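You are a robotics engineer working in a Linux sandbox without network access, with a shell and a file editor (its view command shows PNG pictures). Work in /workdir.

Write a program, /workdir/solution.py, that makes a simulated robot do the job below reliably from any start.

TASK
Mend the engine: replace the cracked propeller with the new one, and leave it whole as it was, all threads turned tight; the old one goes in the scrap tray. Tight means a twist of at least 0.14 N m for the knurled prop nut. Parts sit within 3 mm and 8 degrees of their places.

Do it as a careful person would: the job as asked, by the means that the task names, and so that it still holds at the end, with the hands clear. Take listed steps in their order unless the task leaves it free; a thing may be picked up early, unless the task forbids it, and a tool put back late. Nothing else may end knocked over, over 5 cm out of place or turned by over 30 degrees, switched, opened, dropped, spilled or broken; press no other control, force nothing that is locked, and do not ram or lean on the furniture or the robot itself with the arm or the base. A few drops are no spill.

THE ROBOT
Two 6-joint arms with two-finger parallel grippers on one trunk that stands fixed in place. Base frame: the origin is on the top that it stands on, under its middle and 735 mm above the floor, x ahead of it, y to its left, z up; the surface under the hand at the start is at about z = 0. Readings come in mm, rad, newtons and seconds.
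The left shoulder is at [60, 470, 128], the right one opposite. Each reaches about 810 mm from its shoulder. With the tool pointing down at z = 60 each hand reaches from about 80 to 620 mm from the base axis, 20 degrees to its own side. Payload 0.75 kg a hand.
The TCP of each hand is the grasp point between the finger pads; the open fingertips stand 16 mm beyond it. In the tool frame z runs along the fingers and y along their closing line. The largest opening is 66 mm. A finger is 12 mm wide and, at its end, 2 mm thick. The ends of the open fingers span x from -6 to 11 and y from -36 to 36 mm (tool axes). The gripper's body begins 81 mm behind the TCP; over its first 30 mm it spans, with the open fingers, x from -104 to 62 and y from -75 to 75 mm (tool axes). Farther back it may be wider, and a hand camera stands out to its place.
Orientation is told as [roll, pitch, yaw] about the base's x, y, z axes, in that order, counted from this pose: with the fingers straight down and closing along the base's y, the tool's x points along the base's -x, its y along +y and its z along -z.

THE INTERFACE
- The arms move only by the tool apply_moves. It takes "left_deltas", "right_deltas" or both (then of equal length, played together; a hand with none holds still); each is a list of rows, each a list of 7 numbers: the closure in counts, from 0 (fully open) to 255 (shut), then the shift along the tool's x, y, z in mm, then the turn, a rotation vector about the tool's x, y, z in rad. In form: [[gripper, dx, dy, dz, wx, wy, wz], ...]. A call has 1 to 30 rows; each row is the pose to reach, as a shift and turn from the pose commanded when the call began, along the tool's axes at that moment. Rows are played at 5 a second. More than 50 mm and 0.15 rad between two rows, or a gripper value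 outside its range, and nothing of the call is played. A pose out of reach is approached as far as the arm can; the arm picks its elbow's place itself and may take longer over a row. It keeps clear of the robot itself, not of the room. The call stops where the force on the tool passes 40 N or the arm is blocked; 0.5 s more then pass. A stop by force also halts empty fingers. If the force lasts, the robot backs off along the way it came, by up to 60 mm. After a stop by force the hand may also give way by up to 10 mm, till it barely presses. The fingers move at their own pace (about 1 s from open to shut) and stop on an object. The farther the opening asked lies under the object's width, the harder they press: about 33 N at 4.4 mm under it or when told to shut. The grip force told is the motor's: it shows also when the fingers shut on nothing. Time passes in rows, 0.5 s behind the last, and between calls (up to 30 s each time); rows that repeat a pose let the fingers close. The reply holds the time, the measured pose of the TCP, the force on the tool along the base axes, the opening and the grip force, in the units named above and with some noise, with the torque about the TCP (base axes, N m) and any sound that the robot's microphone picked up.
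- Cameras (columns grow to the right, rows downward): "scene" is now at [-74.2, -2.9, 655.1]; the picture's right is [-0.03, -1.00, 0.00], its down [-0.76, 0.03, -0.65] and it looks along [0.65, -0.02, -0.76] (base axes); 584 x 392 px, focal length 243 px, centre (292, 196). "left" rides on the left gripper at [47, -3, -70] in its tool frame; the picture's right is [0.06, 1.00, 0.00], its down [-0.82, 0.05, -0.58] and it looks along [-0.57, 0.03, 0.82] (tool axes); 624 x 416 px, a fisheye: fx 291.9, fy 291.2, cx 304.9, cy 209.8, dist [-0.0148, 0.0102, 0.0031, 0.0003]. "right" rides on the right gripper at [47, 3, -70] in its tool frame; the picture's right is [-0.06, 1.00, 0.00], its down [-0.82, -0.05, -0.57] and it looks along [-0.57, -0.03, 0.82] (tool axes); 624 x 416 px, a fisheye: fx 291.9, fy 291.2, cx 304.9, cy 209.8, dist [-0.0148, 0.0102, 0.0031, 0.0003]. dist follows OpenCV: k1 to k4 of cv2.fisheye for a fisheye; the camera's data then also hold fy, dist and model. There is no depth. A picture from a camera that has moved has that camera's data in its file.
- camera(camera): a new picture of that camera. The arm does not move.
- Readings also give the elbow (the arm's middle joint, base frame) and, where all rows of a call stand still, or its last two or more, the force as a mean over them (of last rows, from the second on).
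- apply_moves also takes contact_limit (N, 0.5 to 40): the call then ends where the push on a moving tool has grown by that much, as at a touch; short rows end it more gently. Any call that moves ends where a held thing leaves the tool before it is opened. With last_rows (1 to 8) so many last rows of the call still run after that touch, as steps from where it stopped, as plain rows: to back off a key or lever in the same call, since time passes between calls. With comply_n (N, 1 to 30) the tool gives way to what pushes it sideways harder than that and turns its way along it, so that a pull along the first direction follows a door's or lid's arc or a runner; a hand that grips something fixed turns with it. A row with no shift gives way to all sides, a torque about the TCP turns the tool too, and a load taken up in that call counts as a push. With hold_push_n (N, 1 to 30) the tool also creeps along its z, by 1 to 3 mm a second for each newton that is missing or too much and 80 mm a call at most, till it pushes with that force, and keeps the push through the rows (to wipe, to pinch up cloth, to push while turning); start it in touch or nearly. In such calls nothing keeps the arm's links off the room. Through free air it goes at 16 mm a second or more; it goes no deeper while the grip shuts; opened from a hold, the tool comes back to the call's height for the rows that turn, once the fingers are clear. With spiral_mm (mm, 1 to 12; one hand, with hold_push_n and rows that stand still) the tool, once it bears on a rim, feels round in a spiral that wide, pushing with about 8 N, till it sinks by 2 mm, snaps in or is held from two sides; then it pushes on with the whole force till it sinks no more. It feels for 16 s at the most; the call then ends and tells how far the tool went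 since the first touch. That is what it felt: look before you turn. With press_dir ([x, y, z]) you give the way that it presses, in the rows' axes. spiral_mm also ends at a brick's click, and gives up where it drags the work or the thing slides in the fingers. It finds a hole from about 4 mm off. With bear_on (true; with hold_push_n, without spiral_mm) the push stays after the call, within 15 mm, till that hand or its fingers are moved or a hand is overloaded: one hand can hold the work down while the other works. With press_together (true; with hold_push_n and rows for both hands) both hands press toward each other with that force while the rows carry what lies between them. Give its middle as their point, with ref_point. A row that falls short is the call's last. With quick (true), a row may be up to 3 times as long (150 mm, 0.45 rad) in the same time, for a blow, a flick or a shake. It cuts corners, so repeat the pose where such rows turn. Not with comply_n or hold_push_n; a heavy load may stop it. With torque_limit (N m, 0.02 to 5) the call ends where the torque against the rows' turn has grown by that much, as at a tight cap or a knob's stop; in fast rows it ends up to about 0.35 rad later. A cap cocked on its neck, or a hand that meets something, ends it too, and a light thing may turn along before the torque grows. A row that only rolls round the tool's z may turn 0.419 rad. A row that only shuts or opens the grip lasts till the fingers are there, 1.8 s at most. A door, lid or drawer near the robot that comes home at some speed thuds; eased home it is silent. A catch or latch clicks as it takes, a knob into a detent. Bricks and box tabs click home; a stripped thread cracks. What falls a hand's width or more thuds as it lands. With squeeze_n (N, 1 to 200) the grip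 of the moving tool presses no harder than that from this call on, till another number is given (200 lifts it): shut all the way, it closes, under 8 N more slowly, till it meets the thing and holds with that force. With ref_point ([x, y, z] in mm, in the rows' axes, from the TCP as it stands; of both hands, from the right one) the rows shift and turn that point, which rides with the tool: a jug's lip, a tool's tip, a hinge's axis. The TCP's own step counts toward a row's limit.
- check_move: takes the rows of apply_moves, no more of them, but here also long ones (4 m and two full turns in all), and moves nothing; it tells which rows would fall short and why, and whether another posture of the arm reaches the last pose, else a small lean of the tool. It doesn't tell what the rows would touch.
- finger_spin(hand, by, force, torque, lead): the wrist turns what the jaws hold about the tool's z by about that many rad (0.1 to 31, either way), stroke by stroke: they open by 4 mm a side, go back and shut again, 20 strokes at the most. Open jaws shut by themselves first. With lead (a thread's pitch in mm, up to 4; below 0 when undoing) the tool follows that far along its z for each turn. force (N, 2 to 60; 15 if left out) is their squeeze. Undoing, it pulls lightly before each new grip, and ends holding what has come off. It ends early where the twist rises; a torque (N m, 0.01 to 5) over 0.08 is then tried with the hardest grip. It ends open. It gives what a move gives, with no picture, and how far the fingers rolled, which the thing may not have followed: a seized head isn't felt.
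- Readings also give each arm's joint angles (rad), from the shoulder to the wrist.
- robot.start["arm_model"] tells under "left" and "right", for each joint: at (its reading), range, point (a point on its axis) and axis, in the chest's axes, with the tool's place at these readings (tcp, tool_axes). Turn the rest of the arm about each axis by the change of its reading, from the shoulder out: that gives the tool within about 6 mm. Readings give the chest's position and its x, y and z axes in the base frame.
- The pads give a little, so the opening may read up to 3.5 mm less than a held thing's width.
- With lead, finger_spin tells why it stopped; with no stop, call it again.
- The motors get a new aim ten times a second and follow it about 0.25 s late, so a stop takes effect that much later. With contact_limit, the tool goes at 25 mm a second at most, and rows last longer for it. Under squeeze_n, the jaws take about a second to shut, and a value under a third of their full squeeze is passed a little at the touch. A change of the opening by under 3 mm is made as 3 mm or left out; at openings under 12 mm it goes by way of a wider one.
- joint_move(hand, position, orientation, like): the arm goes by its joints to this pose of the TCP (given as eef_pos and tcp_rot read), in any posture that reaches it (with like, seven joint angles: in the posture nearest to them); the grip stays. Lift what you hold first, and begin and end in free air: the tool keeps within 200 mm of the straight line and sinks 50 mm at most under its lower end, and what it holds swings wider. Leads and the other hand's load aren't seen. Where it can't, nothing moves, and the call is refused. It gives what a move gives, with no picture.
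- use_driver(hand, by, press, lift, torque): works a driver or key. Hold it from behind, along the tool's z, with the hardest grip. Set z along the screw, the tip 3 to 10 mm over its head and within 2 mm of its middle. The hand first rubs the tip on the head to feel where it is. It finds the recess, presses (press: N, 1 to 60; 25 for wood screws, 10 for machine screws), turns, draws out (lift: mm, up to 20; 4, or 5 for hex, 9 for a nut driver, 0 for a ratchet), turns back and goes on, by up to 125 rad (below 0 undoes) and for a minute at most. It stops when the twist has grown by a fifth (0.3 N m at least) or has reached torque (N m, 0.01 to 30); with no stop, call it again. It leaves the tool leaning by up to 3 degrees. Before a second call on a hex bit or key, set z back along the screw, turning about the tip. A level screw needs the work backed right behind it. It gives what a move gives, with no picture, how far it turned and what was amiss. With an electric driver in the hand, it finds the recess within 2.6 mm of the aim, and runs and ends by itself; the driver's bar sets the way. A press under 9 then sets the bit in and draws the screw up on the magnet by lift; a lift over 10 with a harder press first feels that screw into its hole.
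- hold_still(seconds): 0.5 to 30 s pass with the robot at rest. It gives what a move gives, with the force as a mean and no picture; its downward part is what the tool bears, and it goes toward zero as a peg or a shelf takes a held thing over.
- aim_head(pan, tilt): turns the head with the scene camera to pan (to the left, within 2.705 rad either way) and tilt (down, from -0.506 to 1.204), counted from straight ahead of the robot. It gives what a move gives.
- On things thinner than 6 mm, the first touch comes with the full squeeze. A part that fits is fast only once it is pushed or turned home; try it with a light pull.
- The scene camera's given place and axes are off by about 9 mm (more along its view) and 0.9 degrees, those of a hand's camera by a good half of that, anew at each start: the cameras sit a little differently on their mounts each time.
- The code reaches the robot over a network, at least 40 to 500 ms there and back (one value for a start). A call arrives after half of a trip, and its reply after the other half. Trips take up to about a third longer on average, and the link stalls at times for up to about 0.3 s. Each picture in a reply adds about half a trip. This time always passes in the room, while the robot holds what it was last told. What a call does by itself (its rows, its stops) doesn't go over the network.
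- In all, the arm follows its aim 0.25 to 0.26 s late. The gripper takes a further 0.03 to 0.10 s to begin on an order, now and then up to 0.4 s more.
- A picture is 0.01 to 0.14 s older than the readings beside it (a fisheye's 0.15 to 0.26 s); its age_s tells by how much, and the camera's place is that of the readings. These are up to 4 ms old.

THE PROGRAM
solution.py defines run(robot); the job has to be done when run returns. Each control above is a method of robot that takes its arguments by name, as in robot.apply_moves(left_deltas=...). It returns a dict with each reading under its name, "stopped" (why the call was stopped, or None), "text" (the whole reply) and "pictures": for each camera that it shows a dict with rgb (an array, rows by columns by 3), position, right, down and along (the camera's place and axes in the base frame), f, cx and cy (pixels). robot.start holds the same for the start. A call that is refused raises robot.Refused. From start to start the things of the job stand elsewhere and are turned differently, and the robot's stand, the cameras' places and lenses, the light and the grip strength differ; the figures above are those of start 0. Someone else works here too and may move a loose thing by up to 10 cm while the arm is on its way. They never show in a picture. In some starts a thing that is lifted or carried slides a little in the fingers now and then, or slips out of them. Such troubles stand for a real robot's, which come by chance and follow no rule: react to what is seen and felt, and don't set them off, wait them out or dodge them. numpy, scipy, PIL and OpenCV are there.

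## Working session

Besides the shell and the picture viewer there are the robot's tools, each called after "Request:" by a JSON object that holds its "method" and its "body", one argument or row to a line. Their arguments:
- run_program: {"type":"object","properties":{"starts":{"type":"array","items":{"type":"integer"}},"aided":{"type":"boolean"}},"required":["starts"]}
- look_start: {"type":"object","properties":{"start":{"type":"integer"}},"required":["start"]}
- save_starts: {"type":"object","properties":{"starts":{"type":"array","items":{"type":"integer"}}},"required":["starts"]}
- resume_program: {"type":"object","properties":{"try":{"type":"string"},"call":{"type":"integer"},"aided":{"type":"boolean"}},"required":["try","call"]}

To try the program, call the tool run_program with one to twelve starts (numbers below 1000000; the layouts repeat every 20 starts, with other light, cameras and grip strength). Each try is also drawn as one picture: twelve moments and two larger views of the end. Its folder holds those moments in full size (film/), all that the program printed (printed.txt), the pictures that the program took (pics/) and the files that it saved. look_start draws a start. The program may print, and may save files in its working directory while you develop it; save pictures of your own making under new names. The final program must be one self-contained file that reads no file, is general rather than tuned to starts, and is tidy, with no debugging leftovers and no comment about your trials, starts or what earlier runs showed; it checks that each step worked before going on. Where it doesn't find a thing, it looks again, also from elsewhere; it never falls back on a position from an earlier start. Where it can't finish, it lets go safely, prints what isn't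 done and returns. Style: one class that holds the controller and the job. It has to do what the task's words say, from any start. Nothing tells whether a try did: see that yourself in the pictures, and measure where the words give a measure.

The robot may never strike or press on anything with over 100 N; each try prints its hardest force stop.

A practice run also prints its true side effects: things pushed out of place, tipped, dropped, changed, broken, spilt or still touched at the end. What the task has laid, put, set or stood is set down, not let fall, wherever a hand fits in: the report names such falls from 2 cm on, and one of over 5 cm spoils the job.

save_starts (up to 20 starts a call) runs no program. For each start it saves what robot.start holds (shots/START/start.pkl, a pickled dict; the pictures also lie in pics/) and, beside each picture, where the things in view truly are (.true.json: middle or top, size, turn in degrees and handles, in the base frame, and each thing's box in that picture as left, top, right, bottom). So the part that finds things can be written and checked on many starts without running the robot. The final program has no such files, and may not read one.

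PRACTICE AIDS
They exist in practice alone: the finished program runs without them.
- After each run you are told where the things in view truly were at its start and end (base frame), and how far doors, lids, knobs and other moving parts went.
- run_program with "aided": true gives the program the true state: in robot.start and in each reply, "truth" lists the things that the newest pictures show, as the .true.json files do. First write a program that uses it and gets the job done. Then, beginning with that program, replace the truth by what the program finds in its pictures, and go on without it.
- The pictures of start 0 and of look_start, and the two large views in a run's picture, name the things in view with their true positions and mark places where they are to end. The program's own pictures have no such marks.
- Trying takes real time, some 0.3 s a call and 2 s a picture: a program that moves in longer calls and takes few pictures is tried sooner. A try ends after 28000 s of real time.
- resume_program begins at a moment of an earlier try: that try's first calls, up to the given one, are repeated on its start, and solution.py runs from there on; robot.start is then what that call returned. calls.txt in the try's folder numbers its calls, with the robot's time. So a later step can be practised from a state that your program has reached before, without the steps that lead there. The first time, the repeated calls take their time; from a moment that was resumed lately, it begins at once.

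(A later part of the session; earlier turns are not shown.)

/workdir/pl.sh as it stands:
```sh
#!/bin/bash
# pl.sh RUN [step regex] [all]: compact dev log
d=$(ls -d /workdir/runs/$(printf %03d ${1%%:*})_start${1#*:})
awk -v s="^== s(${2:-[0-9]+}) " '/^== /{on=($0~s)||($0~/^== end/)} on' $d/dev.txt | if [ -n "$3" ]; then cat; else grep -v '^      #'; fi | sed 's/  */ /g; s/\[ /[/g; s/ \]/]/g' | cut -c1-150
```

```bash
cd /workdir && ./pl.sh 45:221 9 all | grep -v 'stops so far' | sed -n 1,48p | cut -c1-125; echo ...; ./pl.sh 45:221 9 | grep -v 'stops so far\|TRUE' | sed -n '22,200p' | cut -c1-125; grep 'TRUE.*engine stand' runs/045_start221/dev.txt | tail -n 3
```

```text
== s9 #702 t1062 put the spinner cone on
 #703 r [-42.6 -4.3 185.8] cz4 Fz 3.3 Tz 0.02 op 66.0 
 #704 r [-73.6 -279.1 198.5] cz2 Fz 1.9 Tz -0.04 op 66.0 
 #705 r [-73.4 -278.5 140.7] cz-4 Fz 2.3 Tz 0.0 op 66.0 
 view69 #706 r sure True sur [0.1 0.3 0.6] tool [-73.3 -278.2 141.3]
 see spinner cone True [-79.6 -280.4 12.] y0.2 
 #707 r [-75.7 -278.2 139.] cz-2 Fz 1.7 Tz 0.02 op 66.0 
 #708 r [-77.6 -277.8 137.8] cz-2 Fz 0.9 Tz -0.01 op 66.0 
 #709 r [-79.1 -278.7 132.7] cz-4 Fz 2.9 Tz 0.0 op 66.0 
 #710 r [-79.9 -279.3 126.] cz-4 Fz 3.3 Tz -0.03 op 66.0 
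 #711 r [-80.1 -279.6 118.5] cz-3 Fz 3.1 Tz 0.0 op 66.0 
 #712 r [-79. -278.3 111.8] cz-4 Fz 3.1 Tz -0.05 op 66.0 
 #713 r [-79.7 -278.7 105.7] cz-4 Fz 4.1 Tz -0.02 op 66.0 
 #714 r [-78.9 -278.5 98.4] cz-4 Fz 2.9 Tz -0.02 op 66.0 
 #715 r [-78.9 -277.6 91.8] cz-4 Fz 3.7 Tz -0.06 op 66.0 
 #716 r [-79.5 -278. 84.4] cz-4 Fz 3.1 Tz -0.05 op 66.0 
 #717 r [-78.9 -277.8 76.7] cz-3 Fz 2.9 Tz -0.04 op 66.0 
 #718 r [-79.7 -278.5 70.7] cz-4 Fz 3.5 Tz -0.02 op 66.0 
 #719 r [-79.2 -278.3 63.3] cz-4 Fz 3.0 Tz -0.04 op 66.0 
 #720 r [-79.6 -278.6 57.3] cz-4 Fz 3.9 Tz 0.0 op 66.0 
 #721 r [-79.1 -278.7 52.4] cz-4 Fz 3.5 Tz -0.03 op 66.0 
 #722 r [-78.9 -278.4 49.3] cz-5 Fz 2.9 Tz 0.0 op 66.0 
 #723 r [-79.6 -278.9 46.3] cz-5 Fz 2.8 Tz -0.01 op 66.0 
 #724 r [-79. -278.2 43.8] cz-4 Fz 3.3 Tz 0.02 op 66.0 
 #725 r [-79.2 -278. 41.9] cz-5 Fz 4.0 Tz 0.02 op 66.0 
 #726 r [-79.5 -278.1 40.1] cz-5 Fz 3.4 Tz 0.02 op 66.0 
 #727 r [-80. -278. 37.3] cz-4 Fz 3.4 Tz 0.01 op 66.0 
 #728 r [-80.7 -278.4 35.6] cz-4 Fz 2.8 Tz -0.02 op 66.0 
 #729 r [-80.3 -278.2 33.5] cz-4 Fz 3.9 Tz -0.05 op 66.0 
 lower True [-80.2 -280.3 12.] goal [-79.6 -280.4 12.] drag 3.4
 view70 #730 r sure True sur [-0.3 0. -0.3] tool [-80.6 -278.2 33.2]
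 see spinner cone True [-79.8 -280.4 12.] y0.2 
 #731 r [-80.2 -278.1 32.9] cz-4 Fz 7.3 Tz -0.11 op 51.6 
 #732 r [-81.1 -281.6 12.1] cz1 Fz -1.4 Tz 0.04 op 51.6 
 TRUE #733 spinner cone [-84. -283. 13. 1. 1.]
 #733 r [-83.6 -283.7 13.7] cz5 Fz -5.0 Tz 0.08 op 51.6 
 TRUE #734 spinner cone [-81. -281. 19. 0. 1.]
 #734 r [-80.8 -281.2 19.2] cz4 Fz -5.4 Tz 0.05 op 51.6 
 TRUE #735 spinner cone [-81. -280. 25. 1. 0.]
 #735 r [-80.4 -280.1 25.] cz3 Fz -4.2 Tz 0.04 op 51.6 
 TRUE #736 spinner cone [-80. -280. 29. 1. 0.]
 #736 r [-80.2 -280.5 28.9] cz4 Fz -5.1 Tz 0.05 op 51.6 
 view71 #737 r sure True sur [0.1 0. 0.2] tool [-80.4 -278. 50.]
 held [0.7 0.6 23.3] world [-81. -278.8 26.6] y-0.6 tilt [0.2 1.9] 
 TRUE #738 spinner cone [-74. -282. 173. 2. 1.]
 #738 r [-75. -279.9 171.1] cz6 Fz -4.6 Tz 0.03 op 51.6 
 TRUE #739 spinner cone [-44. 18. 180. 3. 2.]
 #739 r [-44.1 21.1 179.3] cz-2 Fz 2.8 Tz -0.01 op 51.6 
...
 view76 #803 r sure True sur [0. -0.1 -0.2] tool [-43. 23.1 203.4]
 see engine True [-42.7 -4.4 12.] y0.4 
 lower True [-42.7 -4.8 141.6] goal [-42.7 -4.4 142.] drag 2.8
 view77 #815 r sure True sur [-0.1 0.1 -0.1] tool [-43. -2. 163.4]
 held [3.6 -0. 15.4] world [-43.2 -4.9 147.8] y1.3 tilt [0.5 2.3] 
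 lower True [-42.7 -5. 128.] goal [-42.7 -4.4 128.] drag 2.5
 view78 #822 r sure True sur [-0. -0. -0.4] tool [-42.7 -2.8 143.4]
 held [3.8 -0. 15.4] world [-42.8 -5.2 127.7] y0.3 tilt [-0.3 1.8] 
 lower False [-42.6 -4.5 106.3] goal [-42.7 -4.4 103.] drag 2.5
 view79 #838 r sure True sur [0. 0.2 0.6] tool [-42.5 -2.4 122.7]
 held [4.3 0.1 15.4] world [-42.7 -4.7 106.9] y1.0 tilt [-0.2 0.6] 
 SETBACK the cone does not snap on
 view80 #876 r sure True sur [0.1 -0. -0.2] tool [-44.7 13.7 246.2]
 see engine True [-42.4 -4.2 12.] y0.3 
 lower True [-42.1 -4.8 140.9] goal [-42.4 -4.2 142.] drag 2.5
 view81 #898 r sure True sur [-0.1 -0.4 0.2] tool [-41.8 -2.9 156.9]
 held [3.6 -0. 15.4] world [-42. -4.5 141.2] y-1.2 tilt [0.2 -1.5] 
 lower True [-43. -3.6 125.7] goal [-42.4 -4.2 128.] drag 2.5
 view82 #907 r sure True sur [-0.1 -0. -0.] tool [-43.1 -1.7 141.4]
 held [3.8 -0.1 15.5] world [-43.1 -3.8 125.7] y0.3 tilt [-0.4 0.7] 
 lower False [-42.2 -4. 106.8] goal [-42.4 -4.2 103.] drag 2.9
 view83 #920 r sure True sur [-0.1 0.1 0.1] tool [-42.2 -2. 122.7]
 held [4.3 0.1 15.3] world [-42.5 -4.4 107.] y1.2 tilt [0. 1.1] 
 SETBACK the right hand does not follow
 view84 #945 r sure True sur [0.4 -0. -0.2] tool [-44.7 15.1 246.8]
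 see engine True [-42.4 -4.3 12.] y0.4 
 lower True [-42.6 -4.3 140.3] goal [-42.4 -4.3 142.] drag 2.5
 view85 #967 r sure True sur [-0.4 -0.2 0.1] tool [-42.6 -2.4 156.1]
 held [3.6 -0.1 15.4] world [-42.8 -3.7 140.4] y-1.2 tilt [-0. -2.] 
 lower True [-42.8 -4.2 127.3] goal [-42.4 -4.3 128.] drag 3.1
 view86 #976 r sure True sur [0.1 0.1 -0.] tool [-42.7 -2.3 142.9]
 held [3.8 -0. 15.5] world [-42.7 -4.4 127.1] y0.6 tilt [-0.3 0.7] 
 lower False [-42.1 -3.8 107.] goal [-42.4 -4.3 103.] drag 2.5
 view87 #987 r sure True sur [-0.1 -0.1 -0.1] tool [-42.1 -2. 122.7]
 held [4.3 0.2 15.4] world [-42.4 -4.4 106.9] y2.0 tilt [0.3 0.9] 
 SETBACK the right hand does not follow
 view88 #1013 r sure True sur [0.1 0.1 0.1] tool [-43.8 16.5 245.9]
 see engine True [-42.3 -4.4 12.] y0.4 
 lower True [-42.5 -4.3 142.6] goal [-42.3 -4.4 142.] drag 2.5
 view89 #1032 r sure True sur [-0.1 -0.1 0.] tool [-42.2 -2.2 158.5]
 held [3.5 0. 15.3] world [-42.4 -3.7 142.8] y-1.8 tilt [0.1 -2.8] 
 lower True [-42.4 -4. 127.3] goal [-42.3 -4.4 128.] drag 2.9
 view90 #1041 r sure True sur [-0.1 -0.1 -0.] tool [-42.5 -1.9 142.8]
 held [3.7 -0. 15.5] world [-42.4 -4.2 127.1] y0.3 tilt [-0.7 1.4] 
 lower False [-42.3 -3.6 107.] goal [-42.3 -4.4 103.] drag 2.5
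 view91 #1050 r sure True sur [0. -0.2 -0.] tool [-42.2 -1.9 122.7]
 held [4.3 0.1 15.4] world [-42.4 -4.4 107.] y2.4 tilt [0. 0.9] 
 SETBACK the right hand does not follow
 view92 #1076 r sure True sur [0.3 0. -0.1] tool [-44.7 15.8 247.3]
 see engine True [-42.3 -4.4 12.] y0.4 
 lower True [-42.3 -3.7 142.8] goal [-42.3 -4.4 142.] drag 2.5
 view93 #1097 r sure True sur [-0.2 0.1 -0.] tool [-42.4 -1.6 158.6]
 held [3.5 -0. 15.4] world [-42.4 -2.9 142.9] y-1.9 tilt [-0.3 -2.8] 
 lower True [-42.7 -4.3 126.] goal [-42.3 -4.4 128.] drag 2.6
 view94 #1105 r sure True sur [-0.1 0. 0.] tool [-42.8 -2.2 141.7]
 held [3.8 -0. 15.4] world [-42.8 -4.6 126.] y0.2 tilt [-0.2 1.5] 
 lower False [-42.3 -3.7 106.8] goal [-42.3 -4.4 103.] drag 2.5
 view95 #1115 r sure True sur [0. -0.1 0.1] tool [-42.1 -2. 122.7]
 held [4.2 0.1 15.3] world [-42.4 -4.2 107.] y2.4 tilt [0.2 0.2] 
 SETBACK the right hand does not follow
 view96 #1141 r sure True sur [0.1 -0. -0.1] tool [-44.5 15.8 245.9]
 see engine True [-42.2 -4.1 12.] y0.3 
 lower True [-42.6 -3.2 142.1] goal [-42.2 -4.1 142.] drag 2.5
 view97 #1161 r sure True sur [-0. -0.1 -0.2] tool [-42.3 -1.2 157.6]
 held [3.6 0. 15.4] world [-42.6 -2.7 141.9] y-1.6 tilt [0.6 -2.6] 
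 lower True [-43.7 -4.9 126.8] goal [-42.2 -4.1 128.] drag 2.5
 view98 #1170 r sure True sur [-0.1 -0. 0.2] tool [-43.8 -2.6 142.6]
 held [3.9 0. 15.4] world [-43.8 -5.3 126.9] y1.5 tilt [-0.2 2.4] 
 lower False [-42.2 -3.9 107.3] goal [-42.2 -4.1 103.] drag 2.5
 view99 #1180 r sure True sur [-0.1 0.1 -0.2] tool [-42.2 -1.9 122.8]
 held [4.1 0. 15.4] world [-42.3 -4. 107.] y0.4 tilt [-0.2 0.2] 
 SETBACK the right hand does not follow
 view100 #1206 r sure True sur [0.1 -0. -0.1] tool [-44.9 15.4 246.1]
 see engine True [-42.2 -4.1 12.] y0.2 
 lower True [-42.7 -4.2 141.3] goal [-42.2 -4.1 142.] drag 2.5
 view101 #1227 r sure True sur [0.1 -0.4 0.2] tool [-42.3 -2.5 157.3]
 held [3.5 0. 15.4] world [-42.5 -4.1 141.6] y-1.1 tilt [0.5 -2.6] 
 lower True [-41.9 -3. 128.4] goal [-42.2 -4.1 128.] drag 2.5
 view102 #1235 r sure True sur [-0.2 0.1 0.2] tool [-42.1 -0.8 144.2]
 held [3.8 -0. 15.5] world [-42.1 -3.2 128.4] y-0.1 tilt [-0.4 1.6] 
 lower False [-42.2 -3.5 106.8] goal [-42.2 -4.1 103.] drag 2.5
 view103 #1245 r sure True sur [-0.1 0.1 0.1] tool [-42.3 -1.5 122.8]
 held [4.3 0.1 15.4] world [-42.5 -3.9 107.] y1.1 tilt [0. 0.7] 
 SETBACK the right hand does not follow
== end #1272 t1807 real 3039
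  TRUE #1 engine stand [-42.   0.  12.   0.   0.]
  TRUE #134 engine stand [-43.  -2.  12.   0.   0.]
  TRUE #182 engine stand [-45.  -4.  12.   1.   0.]
```

```bash
cd /workdir && wc -l core.py && cat drv.sh pl.sh && cat solution.py && ls
```

```text
1553 core.py
#!/bin/bash
# drv.sh [resume mark] : make solution.py a dev driver
if [ -n "$1" ]; then R=",'$1'"; fi
cat > /workdir/solution.py <<X
import sys; sys.path.insert(0,'/workdir')
from dev import *
def run(robot):
    Dev(robot$R).go()
X
#!/bin/bash
# pl.sh RUN [step regex] [all]: compact dev log
d=$(ls -d /workdir/runs/$(printf %03d ${1%%:*})_start${1#*:})
awk -v s="^== s(${2:-[0-9]+}) " '/^== /{on=($0~s)||($0~/^== end/)} on' $d/dev.txt | if [ -n "$3" ]; then cat; else grep -v '^      #'; fi | sed 's/  */ /g; s/\[ /[/g; s/ \]/]/g' | cut -c1-150
import sys; sys.path.insert(0,'/workdir')
from dev import *
def run(robot):
    Dev(robot).go()
__pycache__
cal.py
cand.py
cand2.py
core.py
core_v1.py
core_v2.py
core_v3.py
core_v4.py
core_v5.py
core_v6.py
core_v7.py
core_v8.py
core_v9.py
dctl.py
dev.py
dev_list.py
dev_v1.py
dpose.py
drv.sh
dv.py
ed.py
exp.py
exp2.py
exp3.py
exp4.py
first.py
forces.py
fp.py
gripmap.py
jumps.py
mont.py
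ops.py
pics
pl.sh
pv.py
reg.py
runs
shots
slides.py
solution.py
spots.py
start0
summ.py
t1.py
t10.py
t11.py
t12.py
t13.py
t14.py
t15.py
t16.py
t17.py
t18.py
t19.py
t2.py
t20.py
t21.py
t22.py
t23.py
t24.py
t25.py
t26.py
t27.py
t28.py
t29.py
t3.py
t30.py
t31.py
t32.py
t33.py
t34.py
t35.py
t36.py
t37.py
t4.py
t5.py
t6.py
t7.py
t8.py
t9.py
tray.py
vw.py
wb.npy
wb.py
wb2.py
```

```bash
cd /workdir && sed -n 1,420p core.py
```

```text
"""Replace the cracked propeller of a model engine with a two-armed robot.

All work is planned in the frame of the teal board (origin under its middle, mm).
The outline and grid of its mat give the true pose of a hand camera in every
picture, and the finger outlines give the place of that camera on the hand.
"""
from contextlib import contextmanager
from itertools import product
from types import SimpleNamespace as Record

import cv2
import numpy as np
from scipy.spatial.transform import Rotation

JOINTS = [0, 1, 3, 4, 5, 6]
DOWN = np.diag([-1.0, 1.0, -1.0])
UP = np.array([0.0, 0.0, 1.0])
WIDEST = 66.0
TIP = 16.0

MAT_Z = 12.0
MAT_HALF = np.array([147.0, 347.0])
MAT_GRID = (np.arange(-120, 131, 50) * 294 / 300, np.arange(-325, 326, 50) * 694 / 700)
EDGE_BLEED_PX = 0.35
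WARM_WHITE = np.array([1.055, 1.0, 0.9])

# Three outline edges of a finger, two points each: tool x, distance behind the pad, tool z.
FINGER_EDGES = np.array([[[-2.96, 0.15, 12.0], [-19.69, 4.91, -33.0]],
                         [[1.5, -0.05, 16.0], [7.0, -0.05, 16.0]],
                         [[8.19, 2.30, 15.0], [13.31, 12.75, -10.0]]])

# Sections of a blade: radius, half its width, how far its edges lie above and below its middle.
BLADE = [(13, 5.2, 2.6), (25, 7.6, 4.0), (40, 9.6, 3.5), (55, 10.8, 3.2), (70, 10.4, 2.5), (85, 9.2, 1.9),
         (100, 7.0, 1.1), (108, 5.4, 0.8), (114, 1.2, 0.0)]


# Heights above the table.
SHAFT_TOP = 142.0
NUT_HOME = 126.0
PLATE_TOP = 23.0
TRAY_FLOOR = 16.0
PEG_Z = 20.0
TRANSIT_Z = 200.0

LEAN = 0.52          # rad by which a hand leans where it cannot work upright
FLAT = np.pi / 4     # rad from one flat of the nut's knurl to the next
STROKE = 5 * FLAT    # whole flats, so that the fingers come back onto flats
TIGHT = 0.23         # N m beyond the wrist's friction; the job asks for 0.14


class Setback(Exception):
    """A trouble after which the step can be tried again."""


class Failed(Exception):
    """A trouble that ends the job."""


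# ---------------------------------------------------------------- geometry

def turn(vector):
    return Rotation.from_rotvec(vector).as_matrix()


def turn_vector(matrix):
    return Rotation.from_matrix(matrix).as_rotvec()


def unit(v):
    return v / np.linalg.norm(v, axis=-1, keepdims=True)


def upright(yaw):
    """Tool axes with the fingers straight down."""
    return turn(UP * yaw) @ DOWN


def leaning(yaw, lean):
    """Tool axes that close across blades at this yaw, and lean along them."""
    return turn(UP * yaw) @ turn([lean, 0, 0]) @ upright(np.pi / 2)


def yaw_of(pose):
    """The heading of a part that looks alike after half a turn."""
    return np.arctan(pose[1][1, 0] / (pose[1][0, 0] + 1e-9))


def nearest_rotation(matrix):
    u, _, vt = np.linalg.svd(matrix)
    return u @ vt


def nudged(pose, twist):
    return pose[0] + twist[:3], turn(twist[3:6]) @ pose[1]


def twist_between(a, b):
    return np.r_[b[0] - a[0], turn_vector(b[1] @ a[1].T)]


def compose(a, b):
    return a[0] + a[1] @ b[0], a[1] @ b[1]


def inverse(a):
    return -a[1].T @ a[0], a[1].T


def yaw_between(a, b):
    return (yaw_of(b) - yaw_of(a) + np.pi / 2) % np.pi - np.pi / 2


def moved(a, b):
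    """Whether two poses of a part differ by more than a hand can make up for on its way down."""
    return np.linalg.norm((a[0] - b[0])[:2]) > 4 or abs(yaw_between(a, b)) > 0.15


def lies_within(pose, other, half_x, half_y):
    return bool(other) and (np.abs(compose(inverse(other), pose)[0][:2]) < (half_x, half_y)).all()


def robust_fit(residuals, x, prior_cov, scale, rounds=5):
    """Gauss-Newton with Cauchy weights and a zero-mean prior; gives x, its covariance, residuals."""
    x = np.array(x, float)
    steps = np.sqrt(np.diag(prior_cov)) * 1e-3
    prior = np.linalg.inv(prior_cov)
    for _ in range(rounds):
        r = residuals(x)
        jac = np.stack([(residuals(x + s) - r) / s.max() for s in np.diag(steps)], 1)
        weight = 1 / (scale ** 2 + r ** 2)
        cov = np.linalg.inv(jac.T @ (jac * weight[:, None]) + prior)
        x -= cov @ (jac.T @ (weight * r) + prior @ x)
    return x, cov, residuals(x)


def arm_geometry(model, chest):
    return Record(at=np.array(model["at"])[JOINTS], points=np.array(model["point"])[JOINTS] + chest,
                  axes=unit(np.array(model["axis"])[JOINTS]), range=np.array(model["range"])[JOINTS],
                  tool=(np.array(model["tcp"]) + chest, nearest_rotation(np.array(model["tool_axes"]).T)))


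def forward(arm, q):
    """Tool pose, Jacobian and joint places at the joint angles q."""
    link, axes, points = (np.zeros(3), np.eye(3)), [], []
    for axis, point, angle in zip(arm.axes, arm.points, q - arm.at):
        axes.append(link[1] @ axis)
        points.append(link[1] @ point + link[0])
        rot = turn(axis * angle)
        link = compose(link, (point - rot @ point, rot))
    tool = compose(link, arm.tool)
    axes, points = np.array(axes), np.array(points)
    return tool, np.vstack([np.cross(axes, tool[0] - points).T, axes.T]), points


def joints_for(arm, pose, q):
    q = np.array(q, float)
    scale = np.array([1, 1, 1, 200, 200, 200.0])
    for _ in range(40):
        tool, jac, _ = forward(arm, q)
        jac = jac * scale[:, None]
        step = np.linalg.solve(jac.T @ jac + 25 * np.eye(6), jac.T @ (twist_between(tool, pose) * scale))
        q += step * min(1, 0.25 / (np.abs(step).max() + 1e-12))
        q[2] = max(q[2], arm.range[2, 0])
        if np.abs(step).max() < 1e-4:
            break
    return q


# ---------------------------------------------------------------- cameras

def white_balance(rgb):
    """Gains that take a camera's colour cast away, judged by the pale things in its picture."""
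    pixels = cv2.blur(np.ascontiguousarray(rgb), (5, 5)).reshape(-1, 3).astype(float)
    low, high = pixels.min(1), pixels.max(1)
    pale = pixels[(low > 0.72 * high) & (low > 90) & (high < 245)]
    return np.clip(WARM_WHITE / np.median(pale / pale[:, 1:2], 0), 0.8, 1.25) if len(pale) > 2000 else np.ones(3)


def view_of(picture, gains):
    axes = nearest_rotation(np.array([picture["right"], picture["down"], picture["along"]]).T)
    return Record(rgb=np.ascontiguousarray(np.clip(picture["rgb"] * gains + 0.5, 0, 255), np.uint8),
                  pose=(np.array(picture["position"], float), axes),
                  focal=np.array([picture["f"], picture.get("fy", picture["f"])]),
                  centre=np.array([picture["cx"], picture["cy"]]), dist=picture.get("dist"), fingers=(), hidden=None)


def placed(view, pose):
    return Record(**{**vars(view), "pose": pose})


def lens_gain(view, angle):
    a2 = angle * angle
    k = view.dist
    return 1 + a2 * (k[0] + a2 * (k[1] + a2 * (k[2] + a2 * k[3])))


def project(view, points):
    q = (np.asarray(points, float) - view.pose[0]) @ view.pose[1]
    if view.dist is None:
        return view.centre + view.focal * q[..., :2] / q[..., 2:]
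    r = np.hypot(q[..., 0], q[..., 1]) + 1e-9
    angle = np.arctan2(r, q[..., 2])
    return view.centre + view.focal * q[..., :2] * (angle * lens_gain(view, angle) / r)[..., None]


def camera_rays(view, pixels):
    m = (np.asarray(pixels, float) - view.centre) / view.focal
    if view.dist is None:
        return unit(np.concatenate([m, np.ones_like(m[..., :1])], -1))
    bent = np.linalg.norm(m, axis=-1, keepdims=True) + 1e-9
    angle = bent
    for _ in range(5):
        angle = bent / lens_gain(view, angle)
    return np.concatenate([m * np.sin(angle) / bent, np.cos(angle)], -1)


def on_level(view, pixels, z):
    rays = camera_rays(view, pixels) @ view.pose[1].T
    return view.pose[0] + rays * ((z - view.pose[0][2]) / np.minimum(rays[..., 2], -1e-3))[..., None]


def sample(image, pixels):
    flat = pixels.reshape(len(pixels), -1, 2).astype(np.float32)
    values = cv2.remap(image, flat[..., 0], flat[..., 1], cv2.INTER_LINEAR)
    return values.reshape(pixels.shape[:-1] + image.shape[2:])


def colours(view):
    """Masks of the colours that matter, judged by ratios so that brightness does not count."""
    if not hasattr(view, "masks"):
        r, g, b = np.moveaxis(cv2.GaussianBlur(view.rgb, (0, 0), 1.0).astype(np.float32) + 4, 2, 0)
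        view.masks = Record(teal=(g > 1.12 * r) & (g > 0.72 * b) & (b > 0.6 * g) & (g > 22),
                            wood=(r > 1.08 * g) & (r < 1.9 * g) & (g > 1.05 * b) & (r > 60),
                            red=(r > 2.2 * g) & (r > 2.0 * b) & (r > 45))
    return view.masks


def morph(mask, operation, size):
    return cv2.morphologyEx(mask.astype(np.uint8), operation, np.ones((size, size), np.uint8)) > 0


def step_place(slope, offsets, peak):
    """Sub-sample place of a step from the top half of the slope's peak."""
    near = np.abs(np.arange(len(slope)) - peak) <= 6
    weight = (np.clip(slope - 0.5 * slope[peak], 0, None) + 1e-6) * near
    return weight @ offsets / weight.sum()


# ---------------------------------------------------------------- the mat as a calibration target

def line_errors(view, pose, rays, lines):
    """Pixel distances of rays from mat lines, each given as (axis, coordinate)."""
    world = rays @ pose[1].T
    axis = lines[:, 0].astype(int)
    across, drop = lines[:, 1] - pose[0][axis], pose[0][2] - MAT_Z
    return view.focal[0] * (world[np.arange(len(axis)), axis] * drop + world[:, 2] * across) / np.hypot(across, drop)


def mat_rim(view):
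    """Pixels where the mat meets the table: next to wood, and on the convex hull of the large teal patches."""
    masks = colours(view)
    _, labels, stats, _ = cv2.connectedComponentsWithStats(np.uint8(morph(masks.teal, cv2.MORPH_OPEN, 5)))
    teal = (labels > 0) & (stats[labels, cv2.CC_STAT_AREA] > 600)
    rows, columns = np.nonzero(teal & ~morph(teal, cv2.MORPH_ERODE, 3))
    pixels = np.c_[columns, rows].astype(float)
    if len(pixels) < 50:
        return pixels
    points = np.float32(on_level(view, pixels, MAT_Z)[:, :2])
    hull = cv2.convexHull(points)
    outermost = np.array([cv2.pointPolygonTest(hull, tuple(point), True) < 5 for point in points])
    return pixels[outermost & morph(masks.wood, cv2.MORPH_DILATE, 7)[rows, columns]]


def outline_fit(view, pose_of, cov):
    """Pull the camera onto the mat's outline from some centimetres off."""
    pixels = mat_rim(placed(view, pose_of(np.zeros(6))))[::2]
    rays = camera_rays(view, pixels)
    sides = np.array([(axis, sign * MAT_HALF[axis]) for axis in (0, 1) for sign in (1, -1)])
    x = np.zeros(len(cov))
    for gate, scale in ((90, 40), (55, 20), (30, 8), (18, 4), (8, 2), (5, 1.5)):
        pose = pose_of(x)
        points = on_level(placed(view, pose), pixels, MAT_Z)
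        gaps = np.abs(points[:, [0, 0, 1, 1]] - sides[:, 1])
        stretch = np.maximum(1, ((points - pose[0]) ** 2).sum(1) / (350 * pose[0][2]))
        near = (gaps.min(1) < gate * stretch) & (np.abs(points[:, :2]) < MAT_HALF + 2 * gate).all(1)
        lines = sides[gaps.argmin(1)][near]
        x, _, _ = robust_fit(lambda x: line_errors(view, pose_of(x), rays[near], lines), x, cov / 4, scale, 3)
    return x


def mat_strips(view, image, pieces, half_width, half_length):
    across = np.linspace(-half_width, half_width, 41)
    along = np.linspace(-half_length, half_length, 25)
    a, b = np.broadcast_arrays(pieces[:, 1, None, None] + across[:, None], pieces[:, 2, None, None] + along)
    first = pieces[:, 0, None, None] == 0
    points = np.stack([np.where(first, a, b), np.where(first, b, a), np.full_like(a, MAT_Z)], -1)
    return sample(image, project(view, points)), across, along


def mat_marks(view, reach):
    """Measure the grid lines and the outline near where they are expected; gives rays and lines."""
    masks = colours(view)
    if not hasattr(view, "mat_layers"):
        rgb = view.rgb.astype(np.float32)
        grey = np.log(rgb @ np.float32([0.35, 0.45, 0.2]) + 8)
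        ridge = cv2.GaussianBlur(grey, (0, 0), 0.9) - cv2.GaussianBlur(grey, (0, 0), 2.5)
        view.mat_layers = np.dstack([ridge, morph(masks.teal, cv2.MORPH_ERODE, 7), rgb[..., 0],
                                     masks.wood * 1.0 - masks.teal]).astype(np.float32)
    found = []
    pieces = np.array([(axis, at, mid) for axis in (0, 1) for at in MAT_GRID[axis]
                       for mid in (MAT_GRID[1 - axis][1:] + MAT_GRID[1 - axis][:-1]) / 2])
    strips, across, along = mat_strips(view, view.mat_layers, pieces, reach, 22)
    for (axis, at, mid), strip in zip(pieces, strips):
        clear = strip[..., 1].min(0) > 0.99
        if clear.sum() < 10:
            continue
        profile = strip[:, clear, 0].mean(1)
        k = profile.argmax()
        if 2 <= k < len(across) - 2 and profile[k] > 0.003:
            shift = (profile[k - 2] - profile[k + 2]) / (profile[k - 2] - 2 * profile[k] + profile[k + 2] - 1e-9)
            found.append((axis, at, mid + along[clear].mean(), across[k] + shift * (across[1] - across[0])))
    pieces = np.array([(axis, sign * MAT_HALF[axis], mid) for axis in (0, 1) for sign in (1, -1)
                       for mid in np.arange(22 - MAT_HALF[1 - axis], MAT_HALF[1 - axis] - 20, 25)])
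    strips, across, _ = mat_strips(view, view.mat_layers, pieces, reach + 3, 12)
    for (axis, at, mid), strip in zip(pieces, strips):
        profile = strip.mean(1)[::int(np.sign(at))]
        slope = np.gradient(profile[:, 2])
        k = slope.argmax()
        if profile[:3, 3].mean() < -0.95 and profile[-3:, 3].mean() > 0.9 and 3 <= k < len(across) - 3:
            drop = view.pose[0][2] - MAT_Z
            side, far = at - view.pose[0][int(axis)], mid - view.pose[0][1 - int(axis)]
            mm_per_px = np.sqrt(side ** 2 + far ** 2 + drop ** 2) * np.hypot(side, drop) / drop / view.focal[0]
            found.append((axis, at, mid, np.sign(at) * (step_place(slope, across, k) + EDGE_BLEED_PX * mm_per_px)))
    axis, at, mid, off = np.array(found).reshape(-1, 4).T
    points = np.c_[np.where(axis == 0, at + off, mid), np.where(axis == 0, mid, at + off), np.full_like(at, MAT_Z)]
    return unit((points - view.pose[0]) @ view.pose[1]), np.c_[axis, at]


def mat_fit(view, pose_of, cov, x, anchor):
    """Refine the camera on grid and outline; gives x, its covariance and how well it is supported.

    With anchor, the outline has to agree along both axes, since the grid alone also fits a whole cell off.
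    """
    for reach in (8, 5, 3.5):
        rays, lines = mat_marks(placed(view, pose_of(x)), reach)
        x, fitted, errors = robust_fit(lambda x: line_errors(view, pose_of(x), rays, lines), x, cov, reach / 10)
    good = np.abs(errors) < 0.4
    met = [lines[good & (lines[:, 0] == axis), 1] for axis in (0, 1)]
    spread = all(len(np.unique(places)) >= 2 for places in met)
    anchored = all((np.abs(places) == half).sum() >= 3 for places, half in zip(met, MAT_HALF))
    return x, fitted, good.sum() if spread and good.sum() > 0.6 * len(good) and (anchored or not anchor) else 0


# ---------------------------------------------------------------- the fingers as a calibration target

def finger_lines(opening):
    for side in (1, -1):
        for number, edge in enumerate(FINGER_EDGES):
            a, b = (edge + [0, opening / 2, 0]) * [1, side, 1]
            yield a, b, np.array([1.0, 0, 0] if number == 2 else [0, -side, 0]), 5 if number == 1 else 14


def finger_marks(view, opening, reach):
    """Rays to the finger outlines near where they are expected, with the ends of each one's edge."""
    image = cv2.GaussianBlur(view.rgb.astype(np.float32), (0, 0), 0.7)
    offsets = np.arange(-reach - 3, reach + 3.01, 0.5)
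    found = []
    for a, b, outward, count in finger_lines(opening):
        points = np.linspace(a, b, count)
        pixels = project(view, points)
        along = unit(project(view, points + (b - a) * 0.01) - pixels)
        normal = along[:, ::-1] * [1, -1]
        normal *= np.sign(((project(view, points + outward) - pixels) * normal).sum())
        grid = (pixels[:, None, None] + offsets[:, None, None] * normal[:, None, None]
                + np.arange(-2, 3)[:, None] * along[:, None, None])
        for pixel, way, profile in zip(pixels, normal, sample(image, grid).mean(2).max(2)):
            slope = np.gradient(profile)
            k = 6 + (slope / (profile + 10))[6:-6].argmax()
            if slope[k] > 2.5 and profile[k - 6] < 85:
                k += slope[k - 2:k + 3].argmax() - 2
                found.append(np.r_[camera_rays(view, pixel + way * step_place(slope, offsets, k)), a, b])
    return np.array(found).reshape(-1, 9)


def finger_planes(mount, opening):
    """For each finger the outward normals, in camera axes, of the planes through its outline edges."""
    normals = []
    for a, b, outward, _ in finger_lines(opening):
        normal = unit(np.cross(a - mount[0], b - mount[0]))
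        normals.append(normal * np.sign(normal @ outward) @ mount[1])
    return np.reshape(normals, (2, 3, 3))


def mount_fit(views, nominal):
    """The camera's true pose in the tool frame from (view, opening) pairs, and its support."""
    cov = np.diag(np.r_[[4.5] * 3, [0.007] * 3] ** 2)

    def errors(x, marks):
        place, axes = nudged(nominal, x)
        normals = unit(np.cross(marks[:, 3:6] - place, marks[:, 6:] - place))
        return views[0][0].focal[0] * ((marks[:, :3] @ axes.T) * normals).sum(1)

    best = (nominal, 0)
    for shift in [np.zeros(3), *(8 * np.eye(3)), *(-8 * np.eye(3))]:
        x = np.r_[shift, np.zeros(3)]
        for reach in (28, 14, 7, 4, 3):
            marks = np.vstack([finger_marks(placed(view, nudged(nominal, x)), opening, reach)
                               for view, opening in views])
            x, _, left_over = robust_fit(lambda x: errors(x, marks), x, cov, reach / 8)
        support = (np.abs(left_over) < 0.4).sum() / (66 * len(views))
        if support > best[1]:
            best = (nudged(nominal, x), support)
        if support > 0.7:
            break
    return best


# ---------------------------------------------------------------- finding parts by their outlines

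def lathe(*profile):
```

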